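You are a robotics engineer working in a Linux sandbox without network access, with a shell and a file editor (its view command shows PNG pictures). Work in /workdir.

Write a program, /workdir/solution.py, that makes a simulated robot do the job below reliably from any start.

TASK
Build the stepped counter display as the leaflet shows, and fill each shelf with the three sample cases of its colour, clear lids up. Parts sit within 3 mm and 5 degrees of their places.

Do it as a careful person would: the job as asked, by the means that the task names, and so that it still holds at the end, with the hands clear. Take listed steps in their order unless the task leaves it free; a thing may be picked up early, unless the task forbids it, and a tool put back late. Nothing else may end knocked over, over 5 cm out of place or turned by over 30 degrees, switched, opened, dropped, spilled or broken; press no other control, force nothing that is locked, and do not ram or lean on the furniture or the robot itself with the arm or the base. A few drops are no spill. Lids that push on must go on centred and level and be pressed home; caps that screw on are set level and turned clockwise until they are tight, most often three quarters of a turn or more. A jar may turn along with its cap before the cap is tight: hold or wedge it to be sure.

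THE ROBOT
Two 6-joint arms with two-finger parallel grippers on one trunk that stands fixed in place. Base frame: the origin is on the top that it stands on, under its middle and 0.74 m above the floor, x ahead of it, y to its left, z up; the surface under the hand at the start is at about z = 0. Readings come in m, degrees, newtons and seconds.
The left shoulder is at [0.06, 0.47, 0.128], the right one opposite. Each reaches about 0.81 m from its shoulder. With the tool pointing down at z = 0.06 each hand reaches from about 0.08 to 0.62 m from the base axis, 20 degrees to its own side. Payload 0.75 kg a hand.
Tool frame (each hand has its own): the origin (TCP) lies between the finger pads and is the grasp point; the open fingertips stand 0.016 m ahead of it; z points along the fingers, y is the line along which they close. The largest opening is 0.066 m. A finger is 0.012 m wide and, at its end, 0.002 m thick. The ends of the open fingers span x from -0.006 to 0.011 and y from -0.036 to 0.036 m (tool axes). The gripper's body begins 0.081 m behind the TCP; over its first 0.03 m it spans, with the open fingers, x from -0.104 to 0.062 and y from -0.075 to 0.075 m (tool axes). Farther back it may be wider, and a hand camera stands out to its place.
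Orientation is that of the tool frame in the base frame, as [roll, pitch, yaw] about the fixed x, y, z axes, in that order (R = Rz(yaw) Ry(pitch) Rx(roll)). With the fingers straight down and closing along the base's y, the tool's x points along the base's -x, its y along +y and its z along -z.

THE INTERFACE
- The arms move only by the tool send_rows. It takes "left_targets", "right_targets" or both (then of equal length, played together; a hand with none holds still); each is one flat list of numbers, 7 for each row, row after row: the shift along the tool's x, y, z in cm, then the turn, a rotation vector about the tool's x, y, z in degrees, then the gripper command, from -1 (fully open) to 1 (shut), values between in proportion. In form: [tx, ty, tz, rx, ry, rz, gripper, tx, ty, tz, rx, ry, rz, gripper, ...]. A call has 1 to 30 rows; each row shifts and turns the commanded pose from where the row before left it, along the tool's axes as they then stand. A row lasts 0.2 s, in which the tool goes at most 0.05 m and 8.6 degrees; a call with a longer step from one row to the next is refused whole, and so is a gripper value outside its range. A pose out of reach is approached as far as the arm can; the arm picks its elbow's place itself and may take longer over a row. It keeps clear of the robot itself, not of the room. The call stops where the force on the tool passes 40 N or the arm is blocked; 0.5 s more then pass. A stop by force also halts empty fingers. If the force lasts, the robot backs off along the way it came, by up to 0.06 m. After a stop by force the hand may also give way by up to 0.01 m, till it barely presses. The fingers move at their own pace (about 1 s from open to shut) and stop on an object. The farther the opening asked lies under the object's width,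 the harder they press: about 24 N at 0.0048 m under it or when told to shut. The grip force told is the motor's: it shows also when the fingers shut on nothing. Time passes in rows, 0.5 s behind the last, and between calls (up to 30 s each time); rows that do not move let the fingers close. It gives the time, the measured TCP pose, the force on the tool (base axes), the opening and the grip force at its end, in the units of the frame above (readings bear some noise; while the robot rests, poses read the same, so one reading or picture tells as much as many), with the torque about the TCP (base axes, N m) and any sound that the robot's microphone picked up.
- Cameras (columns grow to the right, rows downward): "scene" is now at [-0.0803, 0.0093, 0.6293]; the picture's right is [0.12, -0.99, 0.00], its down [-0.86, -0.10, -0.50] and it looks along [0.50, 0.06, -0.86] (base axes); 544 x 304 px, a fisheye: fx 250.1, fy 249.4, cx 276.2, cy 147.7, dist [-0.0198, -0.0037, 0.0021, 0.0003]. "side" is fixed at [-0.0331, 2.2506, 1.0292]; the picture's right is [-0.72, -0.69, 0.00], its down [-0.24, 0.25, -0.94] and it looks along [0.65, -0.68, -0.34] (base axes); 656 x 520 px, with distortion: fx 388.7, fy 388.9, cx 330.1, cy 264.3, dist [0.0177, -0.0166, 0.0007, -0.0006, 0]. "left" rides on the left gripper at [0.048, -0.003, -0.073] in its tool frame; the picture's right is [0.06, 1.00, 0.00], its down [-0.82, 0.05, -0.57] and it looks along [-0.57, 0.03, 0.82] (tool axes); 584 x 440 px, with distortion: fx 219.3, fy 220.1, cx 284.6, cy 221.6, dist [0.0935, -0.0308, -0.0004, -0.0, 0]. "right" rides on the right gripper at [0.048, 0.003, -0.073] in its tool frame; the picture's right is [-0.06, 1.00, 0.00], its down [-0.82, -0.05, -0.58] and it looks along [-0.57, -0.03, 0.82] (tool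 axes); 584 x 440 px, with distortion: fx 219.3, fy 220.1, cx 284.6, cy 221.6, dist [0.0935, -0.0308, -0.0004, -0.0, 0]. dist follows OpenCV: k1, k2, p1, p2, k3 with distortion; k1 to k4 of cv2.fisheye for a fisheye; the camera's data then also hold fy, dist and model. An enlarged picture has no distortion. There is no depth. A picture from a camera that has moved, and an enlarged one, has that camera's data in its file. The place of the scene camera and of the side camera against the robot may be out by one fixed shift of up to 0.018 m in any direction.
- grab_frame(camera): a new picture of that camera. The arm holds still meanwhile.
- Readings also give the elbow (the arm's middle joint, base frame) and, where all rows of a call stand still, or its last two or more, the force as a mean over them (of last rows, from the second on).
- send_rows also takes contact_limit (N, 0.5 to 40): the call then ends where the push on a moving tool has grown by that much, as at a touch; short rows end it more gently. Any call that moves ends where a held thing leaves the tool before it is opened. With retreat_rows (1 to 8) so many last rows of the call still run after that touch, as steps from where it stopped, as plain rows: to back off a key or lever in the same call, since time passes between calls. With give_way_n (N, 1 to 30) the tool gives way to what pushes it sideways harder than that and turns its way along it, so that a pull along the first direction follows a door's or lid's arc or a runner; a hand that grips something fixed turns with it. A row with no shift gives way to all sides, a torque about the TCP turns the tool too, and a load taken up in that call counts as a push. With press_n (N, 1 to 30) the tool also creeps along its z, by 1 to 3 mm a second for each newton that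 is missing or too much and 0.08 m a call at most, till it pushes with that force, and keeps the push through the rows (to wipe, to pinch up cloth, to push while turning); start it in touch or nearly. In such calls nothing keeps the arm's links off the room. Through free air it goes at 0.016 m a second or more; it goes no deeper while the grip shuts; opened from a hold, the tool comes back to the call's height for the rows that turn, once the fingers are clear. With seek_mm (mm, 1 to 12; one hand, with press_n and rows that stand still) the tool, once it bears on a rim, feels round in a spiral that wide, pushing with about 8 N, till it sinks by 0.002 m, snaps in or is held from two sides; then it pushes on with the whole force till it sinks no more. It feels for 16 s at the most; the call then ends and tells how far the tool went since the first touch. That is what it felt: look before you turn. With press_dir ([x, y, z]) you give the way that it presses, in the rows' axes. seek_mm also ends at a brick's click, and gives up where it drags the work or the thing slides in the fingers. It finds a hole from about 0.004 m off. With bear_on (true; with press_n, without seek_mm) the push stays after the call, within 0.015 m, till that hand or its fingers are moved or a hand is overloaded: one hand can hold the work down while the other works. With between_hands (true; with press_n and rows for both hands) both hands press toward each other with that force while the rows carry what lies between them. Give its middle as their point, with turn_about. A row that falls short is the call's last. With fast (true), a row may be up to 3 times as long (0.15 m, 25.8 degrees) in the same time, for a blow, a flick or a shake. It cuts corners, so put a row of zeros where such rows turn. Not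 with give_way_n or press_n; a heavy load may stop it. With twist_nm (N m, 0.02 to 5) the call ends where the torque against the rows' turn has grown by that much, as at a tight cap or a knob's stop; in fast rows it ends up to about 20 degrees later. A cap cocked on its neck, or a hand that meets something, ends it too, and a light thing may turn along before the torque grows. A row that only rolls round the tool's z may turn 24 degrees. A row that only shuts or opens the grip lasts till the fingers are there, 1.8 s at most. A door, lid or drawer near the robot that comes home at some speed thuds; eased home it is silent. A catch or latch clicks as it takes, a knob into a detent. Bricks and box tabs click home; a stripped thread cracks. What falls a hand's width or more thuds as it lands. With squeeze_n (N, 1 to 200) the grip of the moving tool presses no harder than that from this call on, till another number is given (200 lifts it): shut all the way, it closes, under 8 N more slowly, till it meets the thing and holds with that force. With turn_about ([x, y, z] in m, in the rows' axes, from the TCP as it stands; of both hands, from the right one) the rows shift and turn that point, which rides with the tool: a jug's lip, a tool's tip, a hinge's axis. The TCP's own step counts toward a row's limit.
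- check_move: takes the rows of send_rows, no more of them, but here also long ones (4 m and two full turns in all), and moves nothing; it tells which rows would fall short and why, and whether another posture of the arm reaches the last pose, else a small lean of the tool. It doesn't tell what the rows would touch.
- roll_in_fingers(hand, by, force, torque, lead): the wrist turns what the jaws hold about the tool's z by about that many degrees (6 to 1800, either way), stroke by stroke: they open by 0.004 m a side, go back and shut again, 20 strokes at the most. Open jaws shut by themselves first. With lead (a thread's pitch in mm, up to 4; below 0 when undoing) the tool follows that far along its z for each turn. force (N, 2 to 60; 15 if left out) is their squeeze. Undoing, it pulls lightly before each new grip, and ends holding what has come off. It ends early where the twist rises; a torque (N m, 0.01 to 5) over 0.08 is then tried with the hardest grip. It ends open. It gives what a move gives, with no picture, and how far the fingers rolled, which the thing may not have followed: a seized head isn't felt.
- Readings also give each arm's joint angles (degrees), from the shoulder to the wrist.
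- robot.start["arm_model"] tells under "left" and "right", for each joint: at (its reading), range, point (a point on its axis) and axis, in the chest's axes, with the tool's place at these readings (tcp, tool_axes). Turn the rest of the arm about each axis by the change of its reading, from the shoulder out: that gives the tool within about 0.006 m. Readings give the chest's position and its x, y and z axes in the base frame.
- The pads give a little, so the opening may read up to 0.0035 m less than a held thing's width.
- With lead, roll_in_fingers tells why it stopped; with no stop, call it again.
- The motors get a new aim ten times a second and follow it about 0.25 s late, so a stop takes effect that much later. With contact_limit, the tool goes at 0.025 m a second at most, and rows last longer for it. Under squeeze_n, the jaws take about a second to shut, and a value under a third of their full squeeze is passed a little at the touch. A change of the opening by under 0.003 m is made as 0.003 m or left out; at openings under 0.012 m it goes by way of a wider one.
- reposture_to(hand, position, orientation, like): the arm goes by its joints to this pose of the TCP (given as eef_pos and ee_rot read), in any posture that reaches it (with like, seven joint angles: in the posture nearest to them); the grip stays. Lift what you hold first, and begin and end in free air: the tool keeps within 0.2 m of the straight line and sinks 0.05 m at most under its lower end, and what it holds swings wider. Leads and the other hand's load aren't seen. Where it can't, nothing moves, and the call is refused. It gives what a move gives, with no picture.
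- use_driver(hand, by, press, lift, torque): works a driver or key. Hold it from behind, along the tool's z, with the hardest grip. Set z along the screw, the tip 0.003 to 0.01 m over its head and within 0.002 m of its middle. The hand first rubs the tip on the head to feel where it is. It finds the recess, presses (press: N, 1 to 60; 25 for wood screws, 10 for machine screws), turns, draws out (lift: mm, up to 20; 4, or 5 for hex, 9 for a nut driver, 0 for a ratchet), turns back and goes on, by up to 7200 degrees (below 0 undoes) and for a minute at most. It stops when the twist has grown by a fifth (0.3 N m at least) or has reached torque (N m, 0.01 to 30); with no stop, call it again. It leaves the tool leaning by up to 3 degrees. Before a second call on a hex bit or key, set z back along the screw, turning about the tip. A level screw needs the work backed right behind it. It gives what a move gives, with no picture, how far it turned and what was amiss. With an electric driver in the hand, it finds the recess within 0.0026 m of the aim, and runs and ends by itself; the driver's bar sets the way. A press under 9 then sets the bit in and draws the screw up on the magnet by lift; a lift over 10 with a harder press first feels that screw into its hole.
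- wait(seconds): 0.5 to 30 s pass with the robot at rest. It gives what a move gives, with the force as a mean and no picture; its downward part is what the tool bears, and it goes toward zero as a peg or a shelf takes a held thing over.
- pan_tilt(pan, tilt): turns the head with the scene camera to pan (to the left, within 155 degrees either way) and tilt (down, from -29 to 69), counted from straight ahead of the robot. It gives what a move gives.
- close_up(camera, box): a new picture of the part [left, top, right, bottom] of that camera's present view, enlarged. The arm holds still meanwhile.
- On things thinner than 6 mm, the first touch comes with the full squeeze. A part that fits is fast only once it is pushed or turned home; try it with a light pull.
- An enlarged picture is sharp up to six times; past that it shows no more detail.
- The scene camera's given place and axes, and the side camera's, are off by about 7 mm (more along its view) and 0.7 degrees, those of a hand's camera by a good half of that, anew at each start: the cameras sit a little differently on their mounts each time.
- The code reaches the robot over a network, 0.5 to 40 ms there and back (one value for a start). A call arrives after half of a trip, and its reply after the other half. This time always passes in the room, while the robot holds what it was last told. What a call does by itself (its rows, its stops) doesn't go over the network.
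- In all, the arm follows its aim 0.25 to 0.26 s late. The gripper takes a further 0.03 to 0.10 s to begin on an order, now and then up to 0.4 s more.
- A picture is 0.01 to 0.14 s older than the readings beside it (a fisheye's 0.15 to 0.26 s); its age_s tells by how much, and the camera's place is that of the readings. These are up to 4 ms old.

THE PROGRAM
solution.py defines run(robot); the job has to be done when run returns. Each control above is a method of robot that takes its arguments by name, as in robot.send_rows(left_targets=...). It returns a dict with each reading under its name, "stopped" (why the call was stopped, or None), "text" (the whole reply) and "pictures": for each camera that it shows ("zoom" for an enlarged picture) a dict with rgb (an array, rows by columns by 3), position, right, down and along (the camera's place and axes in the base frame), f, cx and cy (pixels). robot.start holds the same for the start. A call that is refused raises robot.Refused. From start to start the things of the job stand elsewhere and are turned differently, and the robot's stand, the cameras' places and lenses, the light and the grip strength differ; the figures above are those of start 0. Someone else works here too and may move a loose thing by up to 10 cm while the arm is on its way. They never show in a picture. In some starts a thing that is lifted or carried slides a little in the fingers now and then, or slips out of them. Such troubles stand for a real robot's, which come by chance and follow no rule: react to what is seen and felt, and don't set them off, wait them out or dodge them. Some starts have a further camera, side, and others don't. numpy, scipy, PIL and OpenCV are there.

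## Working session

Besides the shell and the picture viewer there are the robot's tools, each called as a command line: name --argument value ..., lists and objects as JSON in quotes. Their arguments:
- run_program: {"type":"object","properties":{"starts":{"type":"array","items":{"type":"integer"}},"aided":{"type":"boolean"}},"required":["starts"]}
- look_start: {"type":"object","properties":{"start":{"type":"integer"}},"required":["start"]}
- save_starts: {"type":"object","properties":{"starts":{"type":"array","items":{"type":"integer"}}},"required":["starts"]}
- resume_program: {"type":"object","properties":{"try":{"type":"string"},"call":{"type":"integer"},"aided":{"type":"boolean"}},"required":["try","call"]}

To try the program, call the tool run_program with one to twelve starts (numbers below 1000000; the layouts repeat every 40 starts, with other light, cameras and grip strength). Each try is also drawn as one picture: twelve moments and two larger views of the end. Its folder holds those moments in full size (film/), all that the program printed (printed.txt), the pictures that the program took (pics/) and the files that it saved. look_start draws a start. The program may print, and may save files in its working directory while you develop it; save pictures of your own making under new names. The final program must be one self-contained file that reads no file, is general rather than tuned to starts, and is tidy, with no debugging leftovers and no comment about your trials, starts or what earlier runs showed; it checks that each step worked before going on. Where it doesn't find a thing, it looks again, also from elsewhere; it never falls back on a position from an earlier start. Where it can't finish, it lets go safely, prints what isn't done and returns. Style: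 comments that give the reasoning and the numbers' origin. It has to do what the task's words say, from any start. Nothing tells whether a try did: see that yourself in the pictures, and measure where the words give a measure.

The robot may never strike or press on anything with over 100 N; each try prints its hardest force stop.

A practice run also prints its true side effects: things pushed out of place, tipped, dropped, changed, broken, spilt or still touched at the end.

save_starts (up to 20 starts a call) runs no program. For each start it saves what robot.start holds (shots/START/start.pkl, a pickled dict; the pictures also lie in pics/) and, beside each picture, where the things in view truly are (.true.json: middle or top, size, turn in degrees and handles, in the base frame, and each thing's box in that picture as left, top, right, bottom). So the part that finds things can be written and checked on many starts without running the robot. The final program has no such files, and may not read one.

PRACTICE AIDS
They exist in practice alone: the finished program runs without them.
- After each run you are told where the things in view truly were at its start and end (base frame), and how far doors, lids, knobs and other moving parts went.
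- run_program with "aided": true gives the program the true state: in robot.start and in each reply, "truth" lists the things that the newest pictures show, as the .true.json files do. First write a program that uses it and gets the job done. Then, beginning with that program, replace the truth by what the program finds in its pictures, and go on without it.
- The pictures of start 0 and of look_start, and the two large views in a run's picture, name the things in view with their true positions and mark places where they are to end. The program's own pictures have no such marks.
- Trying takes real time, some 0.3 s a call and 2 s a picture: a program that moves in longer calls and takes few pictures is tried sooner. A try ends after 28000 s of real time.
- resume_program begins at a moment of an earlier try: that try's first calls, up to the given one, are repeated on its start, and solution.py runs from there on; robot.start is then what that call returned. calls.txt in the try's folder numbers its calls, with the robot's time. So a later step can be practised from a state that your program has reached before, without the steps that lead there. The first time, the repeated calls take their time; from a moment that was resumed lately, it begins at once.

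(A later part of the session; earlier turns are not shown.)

```bash
cd /workdir; cat src/a_geom.py src/b_chain.py src/c_vision.py
```

```text
from functools import cached_property
from itertools import combinations, product

import cv2
import numpy as np
from scipy.linalg import block_diag
from scipy.ndimage import gaussian_filter1d
from scipy.spatial import ConvexHull
from scipy.spatial.transform import Rotation

MM = 0.001
DEG = np.pi / 180
UP = np.array([0.0, 0.0, 1.0])


# ------------------------------------------------------------------ poses (4 x 4 matrices, metres)

def pose(at=(0, 0, 0), turn=None):
    T = np.eye(4)
    T[:3, 3] = at
    if turn is not None:
        T[:3, :3] = turn
    return T


def rot(axis, degrees):
    c, s = np.cos(degrees * DEG), np.sin(degrees * DEG)
    return np.array({'x': [[1, 0, 0], [0, c, -s], [0, s, c]],
                     'y': [[c, 0, s], [0, 1, 0], [-s, 0, c]],
                     'z': [[c, -s, 0], [s, c, 0], [0, 0, 1]]}[axis], float)


def flat(x, y, z, yaw):
    """The pose of a thing that stands level."""
    return pose((x, y, z), rot('z', yaw))


def inv(T):
    return pose(-T[:3, :3].T @ T[:3, 3], T[:3, :3].T)


def carry(T, points):
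    return np.asarray(points, float) @ T[:3, :3].T + T[:3, 3]


def from_step(step):
    return pose(step[:3], Rotation.from_rotvec(step[3:]).as_matrix())


def to_step(T):
    return np.r_[T[:3, 3], Rotation.from_matrix(T[:3, :3]).as_rotvec()]


def shifted(T, by):
    return pose(T[:3, 3] + by, T[:3, :3])


def yaw_of(T):
    return np.arctan2(T[1, 0], T[0, 0]) / DEG


def tilt_of(T):
    return np.arccos(np.clip(T[2, 2], -1, 1)) / DEG


def wrap(degrees, period=360):
    return (degrees + period / 2) % period - period / 2


def norm(v):
    return np.linalg.norm(v, axis=-1)


def unit(v):
    v = np.asarray(v, float)
    return v / np.maximum(norm(v), 1e-12)[..., None]


def gap(A, B):
    """Distance in mm and angle in degrees between two poses."""
    step = to_step(inv(A) @ B)
    return norm(step[:3]) / MM, norm(step[3:]) / DEG


def spread(xyz_mm, turn_degrees):
    """Standard deviations of a pose along and about its own axes."""
    return np.r_[np.broadcast_to(xyz_mm, 3) * MM, np.broadcast_to(turn_degrees, 3) * DEG] + 1e-7


def log(*words):
    with open('log.txt', 'a') as file:
        print(*words, file=file)


def show(T):
    return (to_step(T) / [MM, MM, MM, DEG, DEG, DEG]).round(1).tolist()
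from a_geom import *


# ------------------------------------------------------------------ an arm's joints

DOWN = rot('y', 180)  # the tool's axes with the fingers straight down
TIP = np.array([4.5, 0, 16]) * MM  # middle of the fingertips in the tool frame


def grasp(tip, heading, lean):
    """The tool's pose with its fingertips at tip (mm), leaning toward the heading and closing across it.

    With a positive lean the hand's camera hangs under the fingers, with a negative one it stands above them.
    """
    turn = rot('z', heading) @ rot('y', -lean) @ DOWN
    return pose(np.array(tip) * MM - turn @ TIP, turn)


class Chain:
    """Waist, shoulder, elbow, forearm roll, wrist pitch, wrist roll (degrees); lengths from robot.start['arm_model']."""
    UPPER, FORE, HAND = np.array([0.05955, 0, 0.3]), 0.3, 0.1998
    CRANK = np.arctan2(UPPER[0], UPPER[2]) / DEG  # the elbow's angle when the arm is straight
    # Inside the joints' ranges, and away from the straight elbow and the straight wrist, where control is poor.
    LOW, HIGH = np.array([-120, -90, 22, -150, 12, -172]), np.array([120, 68, 165, 150, 123, 172])

    def __init__(self, side):
        self.shoulder = np.array([0.06, 0.47 * side, 0.128])

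    def links(self, q):
        """The poses of the upper arm, the forearm, the wrist and the tool."""
        upper = pose(self.shoulder, rot('z', q[0]) @ rot('y', q[1]))
        fore = upper @ pose(self.UPPER, rot('y', q[2]))
        wrist = fore @ pose((0, 0, self.FORE), rot('z', q[3]) @ rot('y', q[4]))
        return upper, fore, wrist, wrist @ pose((0, 0, self.HAND), rot('z', q[5]))

    def tool(self, q):
        return self.links(q)[3]

    def joints(self, T):
        """The angles that bring the tool to T, or as near as the arm's length lets it."""
        wrist = T[:3, 3] - T[:3, 2] * self.HAND - self.shoulder
        upper = norm(self.UPPER)
        cosine = np.clip((wrist @ wrist - upper ** 2 - self.FORE ** 2) / (2 * upper * self.FORE), -1, 1)
        bend = np.arccos(cosine)
        slope = np.arctan2(norm(wrist[:2]), wrist[2]) - np.arctan2(self.FORE * np.sin(bend), upper + self.FORE * cosine)
        waist = np.arctan2(wrist[1], wrist[0])
        M = (rot('z', waist / DEG) @ rot('y', (slope + bend) / DEG)).T @ T[:3, :3]
        return np.array([waist, slope - self.CRANK * DEG, bend + self.CRANK * DEG, np.arctan2(M[1, 2], M[0, 2]),
                         np.arccos(np.clip(M[2, 2], -1, 1)), np.arctan2(M[2, 1], -M[2, 0])]) / DEG

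    def slack(self, q):
        """How many degrees the nearest joint has left."""
        return min((q - self.LOW).min(), (self.HIGH - q).min())

    def between(self, start, end, step_mm, step_degrees):
        """Postures from start to end, so close that the tool makes no larger steps than these."""
        count = 1
        while True:
            postures = np.linspace(start, end, count + 1)
            poses = [self.tool(q) for q in postures]
            worst = max(max(np.divide(gap(a, b), (step_mm, step_degrees))) for a, b in zip(poses, poses[1:]))
            if worst <= 1:
                return list(postures[1:])
            count = int(count * worst) + 1

    def raised(self, T, height):
        """T at that height, drawn in toward the shoulder so that the elbow stays bent: a straight arm hangs low."""
        least = np.clip(self.joints(T)[2] - 10, self.LOW[2] + 8, 42)
        T = shifted(T, UP * (height - T[2, 3]))
        while self.joints(T)[2] < least:
            T = shifted(T, unit((self.shoulder - T[:3, 3]) * (1, 1, 0)) * 2 * MM)
        return T
from a_geom import *


# ------------------------------------------------------------------ fitting edge models to pictures

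# Range of hue (degrees) and least saturation after white balance. Wood (27 to 39) and yellow (41 to 50) lie close,
# so shapes have to tell them apart; shadows are warm, so these two need more saturation.
HUES = {'wood': (18, 44, 0.26), 'yellow': (38, 62, 0.26), 'pink': (-48, 4, 0.16), 'teal': (148, 196, 0.16),
        'blue': (198, 238, 0.2)}
# Weights on red, green and blue that sum to zero: grey gives 0, the named colour a large value.
TINT = {'wood': np.array([1, 0, -1]), 'pink': np.array([1, -1, 0]),
        'teal': np.array([-1, 0.7, 0.3]), 'yellow': np.array([0.5, 0.5, -1]), 'blue': np.array([-1, 0, 1])}


def rounded(half_x, half_y, radius=0.0):
    """The corners of a rectangle, counter-clockwise; a rounded corner is drawn as three chords."""
    return np.array([[sx * (half_x - radius) + radius * np.cos(a), sy * (half_y - radius) + radius * np.sin(a)]
                     for k, (sx, sy) in enumerate([(1, 1), (-1, 1), (-1, -1), (1, -1)])
                     for a in ((np.array([0, 30, 60, 90]) + 90 * k) * DEG if radius else [0])])


class Solid:
    """A convex piece: its planes, its corners, and dots along its edges for testing clearance."""

    def __init__(self, corners, clear):
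        hull = ConvexHull(corners)
        self.corners, self.clear = corners, clear
        self.planes = np.unique(hull.equations.round(7), axis=0)
        self.middle = corners.mean(0)
        self.radius = norm(corners - self.middle).max()
        on = np.abs(corners @ self.planes[:, :3].T + self.planes[:, 3]) < 1e-6
        self.dots = np.concatenate([np.linspace(corners[i], corners[j], int(norm(corners[i] - corners[j]) / (6 * MM)) + 2)
                                    for i, j in combinations(range(len(corners)), 2) if (on[i] & on[j]).sum() > 1])

    def distance(self, points):
        """From each point to the surface, below 0 inside; near corners it errs on the short side."""
        return (points @ self.planes[:, :3].T + self.planes[:, 3]).max(1)


class Shape:
    """The edges that a camera can find on a thing, and the convex solids that it is made of. Given in mm.

    An edge may name the side on which the thing's colour shows stronger (a lit top face against a side
    face or the background). That tells apart edges which run close together.
    """

    def __init__(self, turns=1):
        self.edges, self.rich_side = np.zeros((0, 2, 3)), np.zeros((0, 3))
        self.solids = []
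        self.alike = [flat(0, 0, 0, 360 * k / turns) for k in range(turns)]  # the turns that change nothing

    def line(self, a, b, rich=(0, 0, 0)):
        self.edges = np.r_[self.edges, np.array([[a, b]], float) * MM]
        self.rich_side = np.r_[self.rich_side, [unit(rich)]]

    def ring(self, half_x, half_y, z, rich=None, radius=0.0, at=(0, 0)):
        """A level rectangle. rich: 'in', 'out' or 'up'."""
        points = np.insert(rounded(half_x, half_y, radius) + at, 2, z, axis=1)
        for a, b in zip(points, np.roll(points, -1, 0)):
            inward = np.cross(UP, b - a)
            self.line(a, b, {'in': inward, 'out': -inward, 'up': UP, None: 0 * UP}[rich])

    def posts(self, half_x, half_y, low, high):
        for x, y in rounded(half_x, half_y):
            self.line((x, y, low), (x, y, high))

    def box(self, xs, ys, zs):
        self.hull(list(product(xs, ys, zs)))

    def hull(self, corners, clear=False):
        self.solids.append(Solid(np.array(corners, float) * MM, clear))

    @cached_property
    def corners(self):
        return np.concatenate([solid.corners for solid in self.solids])

    @cached_property
    def middle(self):
        return (self.corners.min(0) + self.corners.max(0)) / 2

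    @cached_property
    def radius(self):
        return norm(self.corners - self.middle).max()

    @cached_property
    def painted(self):
        """Dots where the thing has its colour: throughout the solids that are not clear."""
        low, high = self.corners.min(0), self.corners.max(0)
        dots = np.stack(np.meshgrid(*np.linspace(low, high, 23)[1::2].T), -1).reshape(-1, 3)
        return dots[np.min([solid.distance(dots) for solid in self.solids if not solid.clear], 0) < 0]


class Body:
    """A thing, a hand or a camera: its pose on its parent (None: in the base frame), and its shape."""

    def __init__(self, name, shape=None, local=None, parent=None, colour=None):
        self.name, self.shape, self.parent, self.colour = name, shape, parent, colour
        self.local = np.eye(4) if local is None else local
        self.seat = None  # a part's true place on its parent, once it is fitted

    @property
    def T(self):
        return self.local if self.parent is None else self.parent.T @ self.local

    @property
    def askew(self):
        """Whether it is a part that lies on the display but not on its seat, or is not yet known to."""
        return bool(self.colour) and self.parent is not None and bool(self.parent.colour) and self.seat is None

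    def put(self, T, parent=None):
        self.parent = parent
        self.local = T if parent is None else inv(parent.T) @ T

    def rides_on(self, other):
        return self is other or (self.parent is not None and self.parent.rides_on(other))


def camera_pose(picture):
    axes = Rotation.from_matrix(np.c_[picture['right'], picture['down'], picture['along']])
    return pose(picture['position'], axes.as_matrix())


def box_around(points, lens, aspect, least):
    """The box in a camera's plain picture that takes in the points (given in the camera's frame)."""
    across = norm(points[:, :2]) + 1e-9
    angle = np.arctan2(across, points[:, 2]).clip(0, 1.1)
    radius = angle if lens.get('model') == 'fisheye' else np.tan(angle)
    radius = radius * (1 + lens['dist'][0] * radius.clip(0, 1) ** 2)
    size = np.array(lens['rgb'].shape[1::-1])
    pixels = (points[:, :2] * (radius / across * lens['f'])[:, None] + (lens['cx'], lens['cy'])).clip(0, size)
    low, high = pixels.min(0), pixels.max(0)
    half = np.minimum(max(*((high - low) / (1, aspect)), least) * np.array([1, aspect]), size) / 2
    middle = ((low + high) / 2).clip(half, size - half)
    return np.r_[middle - half, middle + half].round().astype(int).tolist()


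def white_of(pixels):
    """The light's colour from pixels that are mostly table, which is a light grey."""
    brightness = pixels.sum(-1)
    white = np.median(pixels[brightness >= np.percentile(brightness, 60)], 0)
    return white / 150


class View:
    """A picture without distortion, and the camera that took it (x right, y down, z along)."""

    def __init__(self, picture, camera, white=(1, 1, 1)):
        self.camera = camera
        self.rgb = (picture['rgb'] / np.asarray(white)).astype(np.float32)
        self.f, self.centre = picture['f'], np.array([picture['cx'], picture['cy']])
        self.size = np.array(self.rgb.shape[1::-1])
        # In the logarithm a shadow changes no edge's contrast; the 20 keeps the grain of dark places down.
        self.log = np.log(self.rgb + 20)
        self.blurred = {}

    def project(self, points):
        local = carry(inv(self.camera.T), points)
        return local[..., :2] / np.maximum(local[..., 2:], 1e-4) * self.f + self.centre

    def rays(self, pixels):
        xy = (np.asarray(pixels, float) - self.centre) / self.f
        return np.concatenate([xy, np.ones_like(xy[..., :1])], -1) @ self.camera.T[:3, :3].T

    def sample(self, image, pixels):
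        pixels = pixels.astype(np.float32)
        return cv2.remap(image, pixels[..., 0], pixels[..., 1], cv2.INTER_LINEAR, borderMode=cv2.BORDER_REPLICATE)

    def on_level(self, pixel, z):
        """The point at height z that a pixel shows."""
        eye, ray = self.camera.T[:3, 3], self.rays(pixel)
        return eye + ray * (z - eye[2]) / np.minimum(ray[..., 2:], -1e-3)

    def shows(self, points):
        pixels = self.project(points)
        return ((pixels > 0) & (pixels < self.size)).all()

    @cached_property
    def hsv(self):
        return cv2.split(cv2.cvtColor(cv2.GaussianBlur(self.rgb, (0, 0), 1.0), cv2.COLOR_RGB2HSV))

    def coloured(self, colour):
        """The pixels of that colour."""
        hue, saturation, value = self.hsv
        low, high, least = HUES[colour]
        return ((hue - low) % 360 < high - low) & (saturation * value > least * value + 2) & (value > 20)

    def covered(self, bodies, grow=0):
        """The pixels that the bodies cover."""
        mask = np.zeros(self.rgb.shape[:2], np.uint8)
        for body in bodies:
            for solid in body.shape.solids:
                corners = carry(body.T, solid.corners)
                if carry(inv(self.camera.T), corners)[:, 2].min() > 0.005:
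                    cv2.fillConvexPoly(mask, cv2.convexHull(self.project(corners).round().astype(np.int32)), 1)
        return cv2.dilate(mask, np.ones((2 * grow + 1, 2 * grow + 1))) > 0

    @cached_property
    def edge_maps(self):
        """For 12 directions, at half size: how clearly (0 to 1) an edge of that direction passes near each pixel."""
< truncated lines 368-401 >
...          rate = (eye - points[near]) @ normals.T
                cross = -outside / np.where(np.abs(rate) < 1e-9, 1e-9, rate)
                enter = np.where(rate <= -1e-9, cross, 0).max(1).clip(0)
                blocked[near] = enter < np.where(rate > -1e-9, cross, 1).min(1)
    return blocked


def clearance(movers, obstacles, enough):
    """The least distance between two sets of bodies, below 0 where they overlap; at most enough."""
    def placed(bodies):
        solids = [(body.T, solid) for body in bodies for solid in body.shape.solids]
        return solids, np.reshape([carry(T, s.middle) for T, s in solids], (-1, 3)), np.array([s.radius for _, s in solids])

    (ours, here, size), (theirs, there, bulk) = placed(movers), placed(obstacles)
    apart = norm(here[:, None] - there) - size[:, None] - bulk
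    for i, j in np.argwhere(apart < enough):
        (A, a), (B, b) = ours[i], theirs[j]
        across = inv(B) @ A
        if (carry(across, a.corners) @ b.planes[:, :3].T + b.planes[:, 3]).min(0).max() < enough:
            enough = min(enough, b.distance(carry(across, a.dots)).min(), a.distance(carry(inv(across), b.dots)).min())
    return enough


class Pieces:
    """The short pieces of one body's edges that a view should show."""
    LENGTH = 16  # pixels

    def __init__(self, view, body, blockers, border=4):
        self.view, self.body = view, body
        eye = view.camera.T
        ends = carry(body.T, body.shape.edges)
        along = np.linspace(0, 1, 9)[:, None]
        probes = ends[:, None, 0] * (1 - along) + ends[:, None, 1] * along
        depth = carry(inv(eye), probes)[..., 2].clip(0.04).min(1)
        count = np.ceil(norm(ends[:, 1] - ends[:, 0]) * view.f / depth / self.LENGTH).astype(int).clip(1, 60)
        self.edge = np.repeat(np.arange(len(count)), count)
        self.share = 1 / count[self.edge]
        self.part = (np.arange(len(self.edge)) - (np.cumsum(count) - count)[self.edge] + 0.5) * self.share
        self.place(body.shape.edges)
        points, reach = carry(body.T, self.points), self.half @ body.T[:3, :3].T
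        pixels = view.project(points)
        keep = (carry(inv(eye), points)[:, 2] > 0.02) & (pixels > border).all(1) & (pixels < view.size - border).all(1)
        keep &= norm(view.project(points + reach) - pixels) > 1.5
        ends = np.concatenate([(points + side * reach)[keep] for side in (-0.7, 0.7)])
        keep[keep] = ~hidden(ends, eye[:3, 3], blockers).reshape(2, -1).any(0)
        self.edge, self.part, self.share = self.edge[keep], self.part[keep], self.share[keep]
        self.place(body.shape.edges)

    def place(self, edges):
        a, b = edges[self.edge, 0], edges[self.edge, 1]
        self.points, self.half = a + (b - a) * self.part[:, None], (b - a) * self.share[:, None] / 2

    def pixels(self):
        return self.view.project(carry(self.body.T, self.points))

    def aim(self):
        self.origin = self.pixels()
        self.reach = self.view.project(carry(self.body.T, self.points + self.half)) - self.origin
        self.normal = unit(self.reach)[:, ::-1] * [1, -1]
        self.kind = np.round(np.arctan2(*self.normal.T[::-1]) / DEG / 15).astype(int) % 12  # which edge map it is on
        self.length = np.minimum(2 * norm(self.reach) / self.LENGTH, 1)

    def scan(self, width):
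        """Finds the steps of colour across each piece, to a fraction of a pixel."""
        self.aim()
        across = np.arange(-width - 4, width + 5)
        line = self.origin[:, None] + self.normal[:, None] * across[:, None]
        profile = np.mean([self.view.sample(self.view.log, line + t * self.reach[:, None])
                           for t in np.linspace(-0.8, 0.8, 9)], 0)
        step = norm(gaussian_filter1d(profile, 1.0, axis=1, order=1))
        before, here, after = step[:, 2:-4], step[:, 3:-3], step[:, 4:-2]
        self.offsets = across[3:-3] + 0.5 * (before - after) / np.minimum(before - 2 * here + after, -1e-9)
        # A crisp edge stands out from its flanks; the soft edge of a shadow does not.
        crisp = here - 0.5 * np.minimum(step[:, :-6], step[:, 6:])
        peak = (here >= before) & (here > after)
        self.clarity = np.where(peak, crisp ** 2 / (crisp ** 2 + 0.014 ** 2), 0)
        self.offsets = np.where(peak, self.offsets, 1e3)
        if self.body.colour:
            rich = self.body.shape.rich_side[self.edge] * MM
            side = ((self.view.project(carry(self.body.T, self.points + rich)) - self.origin) * self.normal).sum(1)
            rise = gaussian_filter1d(np.exp(profile) @ TINT[self.body.colour], 1.0, axis=1, order=1)[:, 3:-3]
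            self.clarity[rise * side[:, None] < -1e-3] *= 0.15

    def match(self, tolerance):
        """For each piece the way to the likeliest step, and how much that counts."""
        miss = self.offsets - ((self.pixels() - self.origin) * self.normal).sum(1)[:, None]
        merit = self.clarity * np.exp(-0.5 * (miss / tolerance) ** 2)
        best = (np.arange(len(miss)), merit.argmax(1))
        return np.where(merit[best] > 1e-4, miss[best], 0), merit[best] * self.length

    def motions(self, free):
        """The pieces in the camera's frame, and how they move there with each free pose: pieces x 3 x (6 a pose)."""
        eye = self.view.camera.T
        points = carry(self.body.T, self.points)
        motions = np.zeros((len(points), 3, 6 * len(free)))
        for k, node in enumerate(free):
            sign = self.body.rides_on(node) - self.view.camera.rides_on(node)
            if sign:
                shift = sign * eye[:3, :3].T @ node.T[:3, :3]
                motions[..., 6 * k:6 * k + 3] = shift
                motions[..., 6 * k + 3:6 * k + 6] = np.cross(carry(inv(node.T), points)[:, None], shift)
        return carry(inv(eye), points), motions

    def slopes(self, free):
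        """How the pieces move in the picture with each free pose."""
        points, motions = self.motions(free)
        x, y, z = points.T
        return np.stack([np.c_[1 / z, 0 * z, -x / z ** 2], np.c_[0 * z, 1 / z, -y / z ** 2]], 1) * self.view.f @ motions

    def scorer(self, free, thinning):
        """A function that tells, for many steps of the free poses at once, about how many pieces would lie on an edge."""
        self.aim()
        view = self.view
        points, motions, kinds, lengths = (column[::thinning] for column in (*self.motions(free), self.kind, self.length))

        def score(steps, blur):
            maps = view.blurred_maps(blur)
            x, y, z = np.moveaxis(np.float32(points[..., None]) + np.float32(motions) @ np.float32(steps.T), 1, 0)
            scale = np.float32(view.f / 2) / np.maximum(z, 0.01)
            u, v = ((a * scale + np.float32(centre / 2 + 1.5)).astype(np.int32).clip(0, size - 1)
                    for a, centre, size in zip((x, y), view.centre, maps.shape[:0:-1]))
            return 3 * thinning * lengths @ maps[kinds[:, None], v, u]  # the maps are about a third on an edge
        return score


class Fit:
    """Moves the free bodies till the edges of the given ones lie on the edges in the views.

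    sights: (view, bodies) pairs. free: {body: spread of its pose as it is believed now}; a spread is six standard
    deviations or a root of their covariance.
    """
    NOISE = 1.0  # pixels; more than the grain gives, as the errors along an edge are not independent

    def __init__(self, sights, free, blockers):
        self.sights, self.free, self.blockers = sights, list(free), blockers
        self.believed = self.state()
        self.weight = np.linalg.inv(block_diag(*(s @ s.T if s.ndim > 1 else np.diag(s ** 2) for s in free.values())))
        self.pieces = []

    def state(self):
        return [node.local for node in self.free]

    def restore(self, state):
        for node, local in zip(self.free, state):
            node.local = local

    def drift(self):
        return np.concatenate([to_step(inv(a) @ b) for a, b in zip(self.believed, self.state())])

    def cut(self, sights, border=4):
        pieces = [Pieces(view, body, self.blockers, border) for view, bodies in sights for body in bodies
                  if len(body.shape.edges)]
        return [p for p in pieces if len(p.points)]

    def solve(self, rows, misses, weights):
        normal = self.weight.copy()
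        pull = -self.weight @ self.drift()
        for row, miss, weight in zip(rows, misses, weights):
            normal += (row.T * weight) @ row
            pull += (row.T * weight) @ miss
        steps = np.linalg.solve(normal, pull).reshape(-1, 6)
        self.restore([local @ from_step(step) for local, step in zip(self.state(), steps)])

    def refine(self, stages=((8, 3.5), (5, 1.8), (3, 1.0)), sights=None):
        for width, tolerance in stages:
            self.pieces = self.cut(sights or self.sights)
            for p in self.pieces:
                p.scan(width)
            rows = [np.einsum('ni,nij->nj', p.normal, p.slopes(self.free)) for p in self.pieces]
            for _ in range(5):
                found = [p.match(tolerance) for p in self.pieces]
                self.solve(rows, [m for m, _ in found], [w / (self.NOISE * tolerance) ** 2 for _, w in found])
        return self

    def tally(self, *bodies):
        """How much edge (in pieces) was found where it should be, and how much should be there, of these bodies or all."""
        pieces = [p for p in self.pieces if not bodies or p.body in bodies]
        return sum(p.match(1.0)[1].sum() for p in pieces), sum(p.length.sum() for p in pieces)

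    def quality(self, *bodies):
        found, expected = self.tally(*bodies)
        return found / (expected + 3)

    def merit(self, factor=1):
        """Edge that shows counts for the present poses; edge that does not, and the way from the belief, against."""
        found, expected = self.tally()
        return factor * (found - 0.2 * expected) - 0.5 * self.drift() @ self.weight @ self.drift()

    def search(self, view, bodies, radius, starts=None, paint=None, judge=lambda: 1, keep=5):
        """For a first guess that is up to radius pixels off: from each start, slides the edges over the
        picture; then refines the best few matches and keeps the one that shows the most edge.

        paint: how well each pixel suits the last of the bodies. judge: a factor on a refined match's merit.
        """
        r = int(radius) // 2
        maps = [np.pad(m, 2 * r + 2) for m in view.edge_maps]
        if paint is not None:
            paint = np.pad(paint[::2, ::2].astype(np.float32), 2 * r + 2)

        def window(image, pixel):
            u, v = (np.round(pixel.clip(-2 * r, view.size + 2 * r) / 2).astype(int) + r + 2).tolist()
            return image[v:v + 2 * r + 1, u:u + 2 * r + 1]

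        guesses = []
        for start in starts or [self.state()]:
            self.restore(start)
            pieces = self.cut([(view, bodies)], border=-r)
            if not pieces:
                continue
            for p in pieces:
                p.aim()
            pixels, kinds, lengths = (np.concatenate([getattr(p, a) for p in pieces]) for a in ('origin', 'kind', 'length'))
            score = sum((window(maps[kind], pixel) - 0.04) * length for pixel, kind, length in zip(pixels, kinds, lengths))
            if paint is not None:
                dots = view.project(carry(bodies[-1].T, bodies[-1].shape.painted))
                score *= 0.1 + np.mean([window(paint, dot) for dot in dots[::len(dots) // 30 + 1]], 0)
            peaks = np.argwhere(score == cv2.dilate(score, np.ones((5, 5))))
            for v, u in peaks[np.argsort(-score[tuple(peaks.T)])[:keep]]:
                guesses.append((score[v, u], start, pieces, pixels + 2 * np.array([u - r, v - r])))
        results, tried = [(-np.inf, self.believed, self.believed)], []
        for _, start, pieces, target in sorted(guesses, key=lambda guess: -guess[0])[:5 * keep]:
            self.believed = start
            self.restore(start)
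            for _ in range(3):
                rows = np.concatenate([p.slopes(self.free) for p in pieces]).reshape(2 * len(target), -1)
                miss = target - np.concatenate([p.pixels() for p in pieces])
                self.solve([rows], [miss.ravel()], [np.full(miss.size, 2.0 / len(target))])
            outline = np.concatenate([view.project(carry(body.T, body.shape.corners)) for body in bodies])
            if any(np.median(norm(outline - other)) < 4 for other in tried):
                continue
            tried.append(outline)
            self.refine(((12, 5.0), (8, 3.0), (4, 1.3)), [(view, bodies)])
            results.append((self.merit(judge()), start, self.state()))
            if len(tried) == keep:
                break
        _, self.believed, best = max(results, key=lambda result: result[0])
        self.restore(best)
        return self

    def hunt(self, keep=8):
        """For a first guess as rough as its spread: scores many random poses on the edge maps, lets the
        best climb by ever smaller random steps, refines the few highest and keeps the one with the most edge."""
        pieces = self.cut(self.sights, border=-10)
        self.results = []
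        if not pieces:
            return self
        thinning = sum(len(p.points) for p in pieces) // 400 + 1
        scorers = [p.scorer(self.free, thinning) for p in pieces]
        slopes = np.concatenate([p.slopes(self.free) for p in pieces])
        stiffness = np.einsum('nij,nik->jk', slopes, slopes) / len(slopes)
        random, count = np.random.default_rng(0), len(self.weight)
        steps = np.zeros((1, count))
        # Pixels that a step moves the edges by, blur of the maps, tries from each pose, poses kept.
        for stride, blur, tries, kept in ((999, 3, 16000, 150), (5, 2, 40, 100), (3, 1, 40, 60), (2, 0, 40, 40), (1, 0, 40, 40)):
            scatter = np.linalg.inv(self.weight + stiffness / stride ** 2)
            moves = np.r_[random.multivariate_normal(np.zeros(count), scatter, tries - 1), np.zeros((1, count))]
            tried = (steps[:, None] + moves).reshape(-1, count)
            scores = sum(score(tried, blur) for score in scorers) - 0.3 * (tried @ self.weight * tried).sum(1)
            best = scores.reshape(-1, tries).argmax(1) + tries * np.arange(len(steps)) if len(steps) > 1 else np.arange(tries)
            steps = tried[best[np.argsort(-scores[best])[:kept]]]
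        start, chosen, results = self.state(), [], []
        for step in [np.zeros(count), *steps]:
            if len(chosen) < keep and all((step - other) @ stiffness @ (step - other) > 6 for other in chosen):
                chosen.append(step)
                self.restore([local @ from_step(s) for local, s in zip(start, step.reshape(-1, 6))])
                results.append((self.refine(((6, 2.5), (4, 1.3))).merit(), self.state()))
        self.results = [round(float(r[0])) for r in results]
        self.restore(max(results, key=lambda result: result[0])[1])
        return self
```

```bash
cd /workdir; sed -n 196,238p src/c_vision.py; cat src/d_shapes.py
```

```text
    @cached_property
    def edge_maps(self):
        """For 12 directions, at half size: how clearly (0 to 1) an edge of that direction passes near each pixel."""
        soft = cv2.GaussianBlur(self.log, (0, 0), 1.3)
        gx, gy = cv2.Sobel(soft, -1, 1, 0) / 8, cv2.Sobel(soft, -1, 0, 1) / 8
        a, b = (cv2.GaussianBlur(m.sum(2), (0, 0), 1.2) for m in (gx * gx - gy * gy, 2 * gx * gy))
        size, angle = np.hypot(a, b) ** 0.5, np.arctan2(b, a)
        size /= size + 0.02 + cv2.GaussianBlur(size, (0, 0), 6)
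        return [cv2.GaussianBlur(np.float32(size * np.exp(8 * (np.cos(angle - k * np.pi / 6) - 1))), (0, 0), 1.5)[::2, ::2]
                for k in range(12)]

    def blurred_maps(self, blur):
        """The edge maps blurred by so many of their pixels, inside a rim of zeros."""
        if blur not in self.blurred:
            self.blurred[blur] = np.array([np.pad(cv2.GaussianBlur(m, (0, 0), blur + 0.1) * (1 + blur / 2), 1)
                                           for m in self.edge_maps])
        return self.blurred[blur]


def hidden(points, eye, bodies):
    """Which of the points one of the bodies hides from the eye."""
    blocked = np.zeros(len(points), bool)
    reach = norm(points - eye)
    rays = (points - eye) / reach[:, None]
    for body in bodies:
        T = body.T
        solids = [solid for solid in body.shape.solids if not solid.clear]
        middles = carry(T, [solid.middle for solid in solids]) - eye
        along = (rays @ middles.T).clip(0, reach[:, None])
        aside = (middles ** 2).sum(1) - 2 * along * (rays @ middles.T) + along ** 2
        for solid, near in zip(solids, (aside < np.array([solid.radius for solid in solids]) ** 2).T):
            near &= ~blocked
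            if near.any():
                normals = solid.planes[:, :3] @ T[:3, :3].T
                # The solids count as 0.15 mm smaller, so that none hides its own edges.
                outside = (points[near] - T[:3, 3]) @ normals.T + solid.planes[:, 3] + 0.15 * MM
                rate = (eye - points[near]) @ normals.T
                cross = -outside / np.where(np.abs(rate) < 1e-9, 1e-9, rate)
                enter = np.where(rate <= -1e-9, cross, 0).max(1).clip(0)
                blocked[near] = enter < np.where(rate > -1e-9, cross, 1).min(1)
    return blocked

from c_vision import *


# ------------------------------------------------------------------ the things (mm, measured in enlarged pictures)

CHEEK_Y = 88  # grooves and slots lie this far from the middle
BOARD, RIDGE = 9, 21  # heights of the plinth's board and of the ridges that hold the grooves
STEPS = {'pink': (60, 24), 'teal': (8, 46), 'yellow': (-44, 68)}  # the leaflet's order; tab's x and tread's height
POCKETS, POCKET_FLOOR, SHELF_TOP = (54, -54, 0), 4, 9.9  # the middle one is filled last
FORK_X, FORK_FLOOR, TONGUE = -77, 82, 10
TRAY_FLOOR = 4
WORN = 0.35  # the wooden parts' edges are rounded, so they show this much lower


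def plinth_shape():
    """x runs along the grooves."""
    s = Shape(turns=2)
    s.ring(96, 103, 0)
    s.ring(96, 103, BOARD - 2 * WORN, 'in')
    s.posts(96, 103, 0, BOARD)
    s.box((-96, 96), (-103, 103), (0, BOARD - 2 * WORN))
    for y in (-CHEEK_Y, CHEEK_Y):
        s.ring(92.7, 9.4, BOARD, 'out', 6.5, (0, y))
        s.ring(92.7, 9.3, RIDGE - WORN, 'in', 6.5, (0, y))
        s.ring(88.4, 4.9, RIDGE - WORN, None, 0, (0, y))
        s.ring(86.4, 3.25, 18.4, 'out', 0, (0, y))
        for k in (-1, 1):
            wall = [(3.25, BOARD), (3.25, 18.4), (4.9, RIDGE - WORN), (9.3, RIDGE - WORN), (9.3, BOARD)]
            s.hull([(x, y + k * w, z) for x in (-88, 88) for w, z in wall])
            s.hull([(k * x, y + m * w, z) for m in (-1, 1) for x, w in ((88.4, 8.8), (92.7, 3.9)) for z in (BOARD, RIDGE - WORN)])
    return s


def cheek_shape():
    """x points to the low end."""
    s = Shape()
    outline = [(-86, 0), (86, 0)]
    for x, tread in STEPS.values():
        tread -= WORN
        tab = [(x + 8.8, tread), (x + 8.8, tread + 7), (x + 7.1, tread + 10),
               (x - 7.1, tread + 10), (x - 8.8, tread + 7), (x - 8.8, tread)]
        outline += [(x + 26, tread), *tab, (x - 26, tread)]
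        s.box((-86, x + 26), (-3, 3), (0, tread))
        s.hull([(a, y, z) for a, z in tab for y in (-3, 3)])
    s.box((-86, -70), (-3, 3), (0, FORK_FLOOR))
    for k, end in ((1, -70), (-1, -86)):
        prong = [(end, 102 - WORN), (FORK_X + k * 3.65, 102 - WORN), (FORK_X + k * 2.55, 99), (FORK_X + k * 2.55, FORK_FLOOR)]
        outline += prong[::k]
        s.hull([(x, y, z) for x, z in prong + [(end, FORK_FLOOR)] for y in (-3, 3)])
    for (x, z), (x2, z2) in zip(outline, outline[1:] + outline[:1]):
        s.line((x, -3, z), (x, 3, z))
        for y in (-3, 3):
            s.line((x, y, z), (x2, y, z2), (0, -y * (z == z2 > 0), 0))
    return s


def shelf_shape():
    """y runs along the shelf."""
    s = Shape(turns=2)
    s.ring(24, 100, 0, 'up')
    s.ring(24, 100, SHELF_TOP, 'in')
    s.posts(24, 100, 0, SHELF_TOP)
    s.box((-24, 24), (-100, 100), (0, POCKET_FLOOR))
    for y in POCKETS:
        s.ring(18.2, 18.2, SHELF_TOP, 'out', 0, (0, y))
        s.ring(18.2, 18.2, POCKET_FLOOR, None, 0, (0, y))
    for k in (-1, 1):
        s.ring(9.5, 3.55, SHELF_TOP, 'out', 0, (0, k * (CHEEK_Y + 0.1)))
        s.box((k * 18.2, k * 24), (-100, 100), (0, SHELF_TOP))
        s.box((-24, 24), (k * 18.2, k * 35.8), (0, SHELF_TOP))
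        s.box((-24, 24), (k * 72.2, k * 100), (0, SHELF_TOP))
    return s


def case_shape():
    """A coloured base under a clear lid, each 9 high and bevelled at its outer face."""
    s = Shape(turns=4)
    for half, z, rich in ((17.5, 2.2, 'up'), (17.5, 9, 'in'), (16.4, 9, 'out'), (17.5, 16, None), (15.5, 18, None)):
        s.ring(half, half, z, rich, half - 12.65)
    corners = [(a * x, b * y) for a in (-1, 1) for b in (-1, 1) for x, y in ((17.5, 14.5), (14.5, 17.5))]
    s.hull([(x, y, z) for x, y in corners for z in (0, 9)])
    s.hull([(x, y, z) for x, y in corners for z in (9, 18)], clear=True)
    return s


def header_shape():
    """y runs along the sign, which is printed on both faces. Its tongue goes between the cheeks."""
    s = Shape(turns=2)
    tongue = [(-84.2, TONGUE), (-84.2, 3), (-82.5, 0), (82.5, 0), (84.2, 3), (84.2, TONGUE)]
    top = list(rounded(100, 37.5, 7.4)[:8] + (0, 37.5))
    rim, panel = np.array(top + [(-100, TONGUE)] + tongue + [(100, TONGUE)]), rounded(90, 24.3) + (0, 46.3)
    for x, outline in product((-2, 2), (rim, panel)):
        for a, b in zip(outline, np.roll(outline, -1, 0)):
            s.line((x, *a), (x, *b), np.cross((1, 0, 0), (0, *(b - a))) * (outline is panel))
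    s.hull([(x, y, z) for y, z in rim[[0, 3, 4, 7, 8, -1]] for x in (-2, 2)])
    s.hull([(x, y, z) for y, z in tongue for x in (-2, 2)])
    s.painted = np.array(list(product((0,), range(-84, 85, 8), range(36, 65, 4)))) * MM
    return s


def tray_shape(half_y):
    s = Shape(turns=2)
    s.ring(140, half_y, 0, None, 12)
    s.ring(138.5, half_y - 1.5, 10, None, 10.5)
    s.box((-140, 140), (-half_y, half_y), (0, TRAY_FLOOR))
    for k in (-1, 1):
        s.box((k * 136, k * 140), (-half_y, half_y), (0, 10))
        s.box((-140, 140), (k * (half_y - 4), k * half_y), (0, 10))
    return s


def easel_shape():
    """The leaflet's stand: a board that leans back from its foot line, on a plate, with two props."""
    s = Shape()
    s.line((-152, -210, 263), (-152, 210, 263))
    s.line((0, -210, 3), (0, 210, 3))
    s.line((-192.5, -210, 2), (-192.5, 210, 2))
    for k in (-1, 1):
        s.line((0, k * 210, 3), (-152, k * 210, 263))
        s.line((0, k * 210, 2), (-192.5, k * 210, 2))
        s.line((-180, k * 127.3, 2), (-120, k * 127.3, 205))
    s.hull([(x - d, y, z) for x, z in ((0, 3), (-152, 263)) for y in (-210, 210) for d in (0, 2)])
    return s


def holder_shape(half_x, half_y, height):
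    """The slotted block on a tray in which a cheek or the header stands at first."""
    s = Shape()
    s.ring(half_x, half_y, 0, None, 5)
    s.ring(half_x, half_y, height, None, 5)
    s.box((-half_x, half_x), (-half_y, half_y), (0, height))
    return s


def finger_shape(side):
    """One finger in the tool frame with the grip shut: a wedge that widens from its tip to its carriage.

    Its edges are the three that outline it in the hand's camera, fitted to that camera's pictures.
    """
    s = Shape()
    near, far = (9.55, side * 0.25, 16), (-0.55, side * 0.25, 16)
    s.line(near, far)
    s.line(far, (-12.2, side * 3.2, -19))
    s.line((10.15, side * 2.2, 13), (16.6, side * 15.95, -19))
    s.hull([(x, side * y, 16 - back) for back in (0, 60, 73) for x in (-0.8 - 0.33 * back, 9.5 + 0.28 * back)
            for y in (0.08 * back, min(1 + 0.44 * back, 27.5))])
    s.box((-19, 24), (side * 2, side * 27.5), (-78, -57))
    return s


def hand_shape():
    """Slide rail, camera, camera bracket and motor housing in the tool frame."""
    s = Shape()
    s.box((-20, 25), (-75, 75), (-103, -78))
    s.box((36, 62), (-24, 24), (-92, -74))
    s.box((-104, 60), (-25, 25), (-140, -98))
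    s.box((-30, 30), (-30, 30), (-215, -98))
    return s


def upper_arm_shape():
    s = Shape()
    s.box((-24, 24), (-50, 50), (-30, 315))
    s.box((-24, 85), (-42, 42), (275, 325))
    return s


def forearm_shape():
    s = Shape()
    s.box((-24, 24), (-46, 46), (-25, 200))
    s.box((-24, 24), (-32, 32), (200, 325))
    return s


def block_shape(xs, ys, zs):
    s = Shape()
    s.box(xs, ys, zs)
    return s
```

```bash
cd /workdir; cat src/e_arm.py
```

```text
from b_chain import *
from d_shapes import *


# ------------------------------------------------------------------ an arm

OPEN = 66  # mm


class Trouble(Exception):
    """A step did not go as planned; the caller looks again and tries anew."""


class Lost(Trouble):
    def __init__(self, thing):
        super().__init__(f'the {thing.name} is not where it was')
        self.thing = thing


class BadHold(Trouble):
    """The held part has to be set down and taken anew."""


class Figure:
    """The solids of an arm, for telling what it hides and what it would touch."""

    def __init__(self, chain, parent=None):
        self.chain = chain
        self.hand = Body('hand', hand_shape(), parent=parent)
        self.fingers = [Body('finger', finger_shape(side), parent=self.hand) for side in (-1, 1)]
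        self.links = [Body('upper arm', upper_arm_shape()), Body('forearm', forearm_shape())]
        self.gripper = [self.hand] + self.fingers
        self.bodies = self.gripper + self.links

    def follow(self, opening):
        """Sets fingers and links to go with the hand's pose."""
        for finger, side in zip(self.fingers, (-1, 1)):
            finger.local = pose((0, side * opening / 2 * MM, 0))
        for link, T in zip(self.links, self.chain.links(self.chain.joints(self.hand.T))):
            link.local = T


class Bias:
    """By how much a hand's true pose is off from its reading: a shift and a turn about the TCP, in base axes.

    A few fixed causes explain it to about 1 mm and 0.3 degrees, and each look with the hand's camera tells of
    them: where the shoulder is as the scene camera has it, where the hand's camera is, and the joints' zeros.
    """
    SHOULDER = np.diag([10, 10, 5]) * MM
    SCATTER = spread(1.5, 0.4)

    def __init__(self, chain):
        self.chain, self.looks = chain, []
        self.causes, self.normal = np.zeros(14), np.eye(14)
        self.rest = 0  # what the last look found beyond these causes; it holds only near there

    def slopes(self, read):
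        """The bias that each cause gives when it is of the usual size."""
        upper, fore, wrist, _ = self.chain.links(self.chain.joints(read))
        shifts = [*self.SHOULDER, *(2 * MM * read[:3, :3].T)]
        turns = [((1, 0, 0), upper, 0.5), ((0, 1, 0), upper, 0.5), (UP, upper, 1.5), (upper[:3, 1], upper, 0.8),
                 (fore[:3, 1], fore, 0.8), (fore[:3, 2], wrist, 3), (wrist[:3, 1], wrist, 1.8), (wrist[:3, 2], wrist, 3)]
        return np.transpose([np.r_[shift, 0, 0, 0] for shift in shifts] + [
            np.r_[np.cross(axis, (read - link)[:3, 3]), axis] * degrees * DEG for axis, link, degrees in turns])

    def true(self, read):
        bias = from_step(self.slopes(read) @ self.causes + self.rest)
        return pose(read[:3, 3] + bias[:3, 3], bias[:3, :3] @ read[:3, :3])

    def read(self, true):
        read = true
        for _ in range(3):
            read = read @ inv(self.true(read)) @ true
        return read

    def learn(self, read, true):
        """Takes in a look. One that does not agree with the others gets little weight."""
        bias = to_step(pose((true - read)[:3, 3], true[:3, :3] @ read[:3, :3].T))
        self.looks.append(np.c_[self.slopes(read), bias] / self.SCATTER[:, None])
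        looks, trust = np.array(self.looks), np.ones(len(self.looks))
        for _ in range(4):
            sums = np.einsum('n,nij,nik->jk', trust, looks, looks)
            self.normal = np.eye(14) + sums[:-1, :-1]
            self.causes = np.linalg.solve(self.normal, sums[:-1, -1])
            trust = 1 / (1 + (norm(looks @ np.r_[self.causes, -1]) / 3) ** 4)
        self.rest = bias - self.slopes(read) @ self.causes

    def doubt(self, read):
        """The spread of the hand's pose, in its own axes, before it has looked from there."""
        slopes = np.kron(np.eye(2), read[:3, :3].T) @ self.slopes(read)
        return np.linalg.cholesky(slopes @ np.linalg.solve(self.normal, slopes.T) + np.diag(spread(3, 1) ** 2))


class Arm:
    """Moves a hand to true poses.

    Three poses differ: the command, the reading (which trails the command, as the joints are soft) and
    the true pose (which is off from the reading by a bias that the hand's camera measures).
    """

    def __init__(self, robot, name):
        self.robot, self.name = robot, name
        self.side = 1 if name == 'left' else -1
        self.motors, self.chain = Chain(self.side), Chain(self.side)  # for commands and readings; for true poses
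        self.bias = Bias(self.motors)
        self.reading = Body('reading')
        self.figure, self.ghost = Figure(self.chain, self.reading), Figure(self.chain)
        self.hand = self.figure.hand
        self.pads = Body('pads', local=pose(TIP), parent=self.hand)  # a held thing rides on these
        self.held, self.origin, self.asked = None, None, OPEN  # origin: where the held thing was taken, and off what
        self.note(robot.start)
        self.command = self.reading.T
        self.lens = robot.start['pictures'][name]
        self.lens_pose = inv(self.reading.T) @ camera_pose(self.lens)
        self.mount = Body('camera mount', local=pose(self.lens_pose[:3, 3]), parent=self.hand)
        self.white = None

    def note(self, reply):
        turn = Rotation.from_euler('xyz', reply[self.name + '_ee_rot'], degrees=True).as_matrix()
        self.reading.local = pose(reply[self.name + '_eef_pos'], turn)
        self.hand.put(self.bias.true(self.reading.T), self.reading)
        self.opening = reply[self.name + '_gripper_width'] / MM
        self.figure.follow(self.opening)

    def remember_bias(self):
        self.bias.learn(self.reading.T, self.hand.T)
        self.chain.shoulder = self.motors.shoulder + Bias.SHOULDER @ self.bias.causes[:3]

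    def joints_for(self, T):
        """What the joints read when the hand is truly at T."""
        return self.motors.joints(self.bias.read(T))

    def lag(self, q, way=0):
        """By how much the joints stand past their aim: gravity pulls them on, friction holds them back on their way."""
        elbow_out = norm((self.motors.links(q)[1][:3, 3] - self.motors.shoulder)[:2])
        sag = np.array([0, 0.62 + 3.1 * elbow_out, 0.4, 0, 0.2, 0])
        friction = np.array([0.15, 0.45 + 1.6 * elbow_out, 0.4, 0.2, 0.2, 0.1])
        return sag - friction * np.tanh(np.asarray(way) / 0.3)

    def follow(self, poses, lead=0, step_mm=25):
        """Takes the hand through these true poses without feedback. lead: degrees to add against a load."""
        q, stops = self.motors.joints(self.reading.T), []
        for T in poses:
            onward = self.joints_for(T)
            if np.abs(onward - q).max() > 0.1:
                stops += [stop - self.lag(stop, onward - q) + lead for stop in (q, onward)]
            q = onward
        self.swing(stops or [q - self.lag(q)], step_mm)

    def shift(self, by, step_mm=10):
        """Moves the hand straight by so many mm from where it is."""
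        self.follow([shifted(self.hand.T, np.array(by) * MM * part) for part in (0.25, 0.5, 1)], step_mm=step_mm)

    def descend(self, T):
        """From well above T, first comes over it and then goes straight down."""
        if self.hand.T[2, 3] - T[2, 3] > 0.015:
            self.follow([self.chain.raised(T, self.hand.T[2, 3] - 0.003), T], step_mm=10)

    def relax(self):
        """Takes away any push, so that the hand does not spring aside when it lets go."""
        self.follow([])

    def reposture(self, T):
        """Moves by the joints, after which the command is known exactly."""
        angles = Rotation.from_matrix(T[:3, :3]).as_euler('xyz', degrees=True)
        self.note(self.robot.reposture_to(hand=self.name, position=T[:3, 3].tolist(), orientation=angles.tolist()))
        self.command = T

    def play(self, poses, step_mm=45, step_degrees=8):
        """Commands these poses, one a row; a longer step than given is split."""
        grip = float(np.clip(1 - 2 * self.asked / OPEN, -1, 1))
        rows = []
        for T in poses:
            way, start = to_step(inv(self.command) @ T), self.command
            count = int(max(np.divide(gap(start, T), (step_mm, step_degrees)))) + 1
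            for k in range(count):
                onward = start @ from_step(way * (k + 1) / count)
                step, self.command = to_step(inv(self.command) @ onward), onward
                rows.append([*(step[:3] * 100), *(step[3:] / DEG), grip])
        for first in range(0, len(rows), 30):
            reply = self.robot.send_rows(**{self.name + '_targets': np.ravel(rows[first:first + 30]).tolist()})
            self.note(reply)
            if reply['stopped']:
                self.reposture(self.reading.T)
                raise Trouble(f'the {self.name} arm stopped: {reply["stopped"]}')

    def line(self, T, step_mm=10):
        """Moves the command straight to T."""
        self.play([T], step_mm, 4)

    def push(self, by, step_mm=10):
        """Shifts the command by so many mm."""
        self.line(shifted(self.command, np.array(by) * MM), step_mm)

    def swing(self, stops, step_mm=25):
        """Moves the command by the joints through these postures."""
        poses, q = [], self.motors.joints(self.command)
        for stop in stops:
            poses += [self.motors.tool(between) for between in self.motors.between(q, stop, step_mm, 6)]
            q = stop
        self.play(poses)

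    def grip(self, opening):
        self.asked = opening
        self.play([self.command])

    def feels(self, width):
        """Whether the shut fingers hold something that wide; their pads give by a millimetre or more."""
        return max(width - 4.5, width / 3) < self.opening < width + 2.5

    def correct(self, body, goal, near_degrees):
        """One correction of the command toward the goal for a body that rides on the hand.

        Turns shake the joints, so there is none while the angle is good enough.
        """
        at = body.T[:3, 3]
        by = 0.75 * (goal[:3, 3] - at)
        askew = gap(body.T, goal)[1] > near_degrees
        turn = Rotation.from_matrix(goal[:3, :3] @ body.T[:3, :3].T) ** (0.85 * askew)
        lever = self.hand.T[:3, 3] - at
        self.line(pose(self.command[:3, 3] + by + turn.apply(lever) - lever, turn.as_matrix() @ self.command[:3, :3]))

    def steer(self, goal, near_mm=1.0, near_degrees=1.0, tries=8, body=None, upright=0.5):
        """Corrects till the hand, or a body on it, is at the goal, and tells whether it got there.

        A miss in height counts less (upright), as the shoulder's friction is the greatest.
        """
        body = body or self.hand
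        for _ in range(tries):
            log('  steer', show(inv(goal) @ body.T))
            if norm((goal[:3, 3] - body.T[:3, 3]) * (1, 1, upright)) < near_mm * MM and gap(body.T, goal)[1] < near_degrees:
                return True
            self.correct(body, goal, near_degrees)
        return False

    def room(self, T, opening, obstacles, enough, load=None):
        """The clearance (mm) of the arm with its hand at T. load: a held shape and its pose in the hand."""
        self.ghost.hand.local = T
        self.ghost.follow(opening)
        carried = [Body('load', *load, parent=self.ghost.hand)] if load else []
        return clearance(self.ghost.bodies + carried, obstacles, enough * MM) / MM
```

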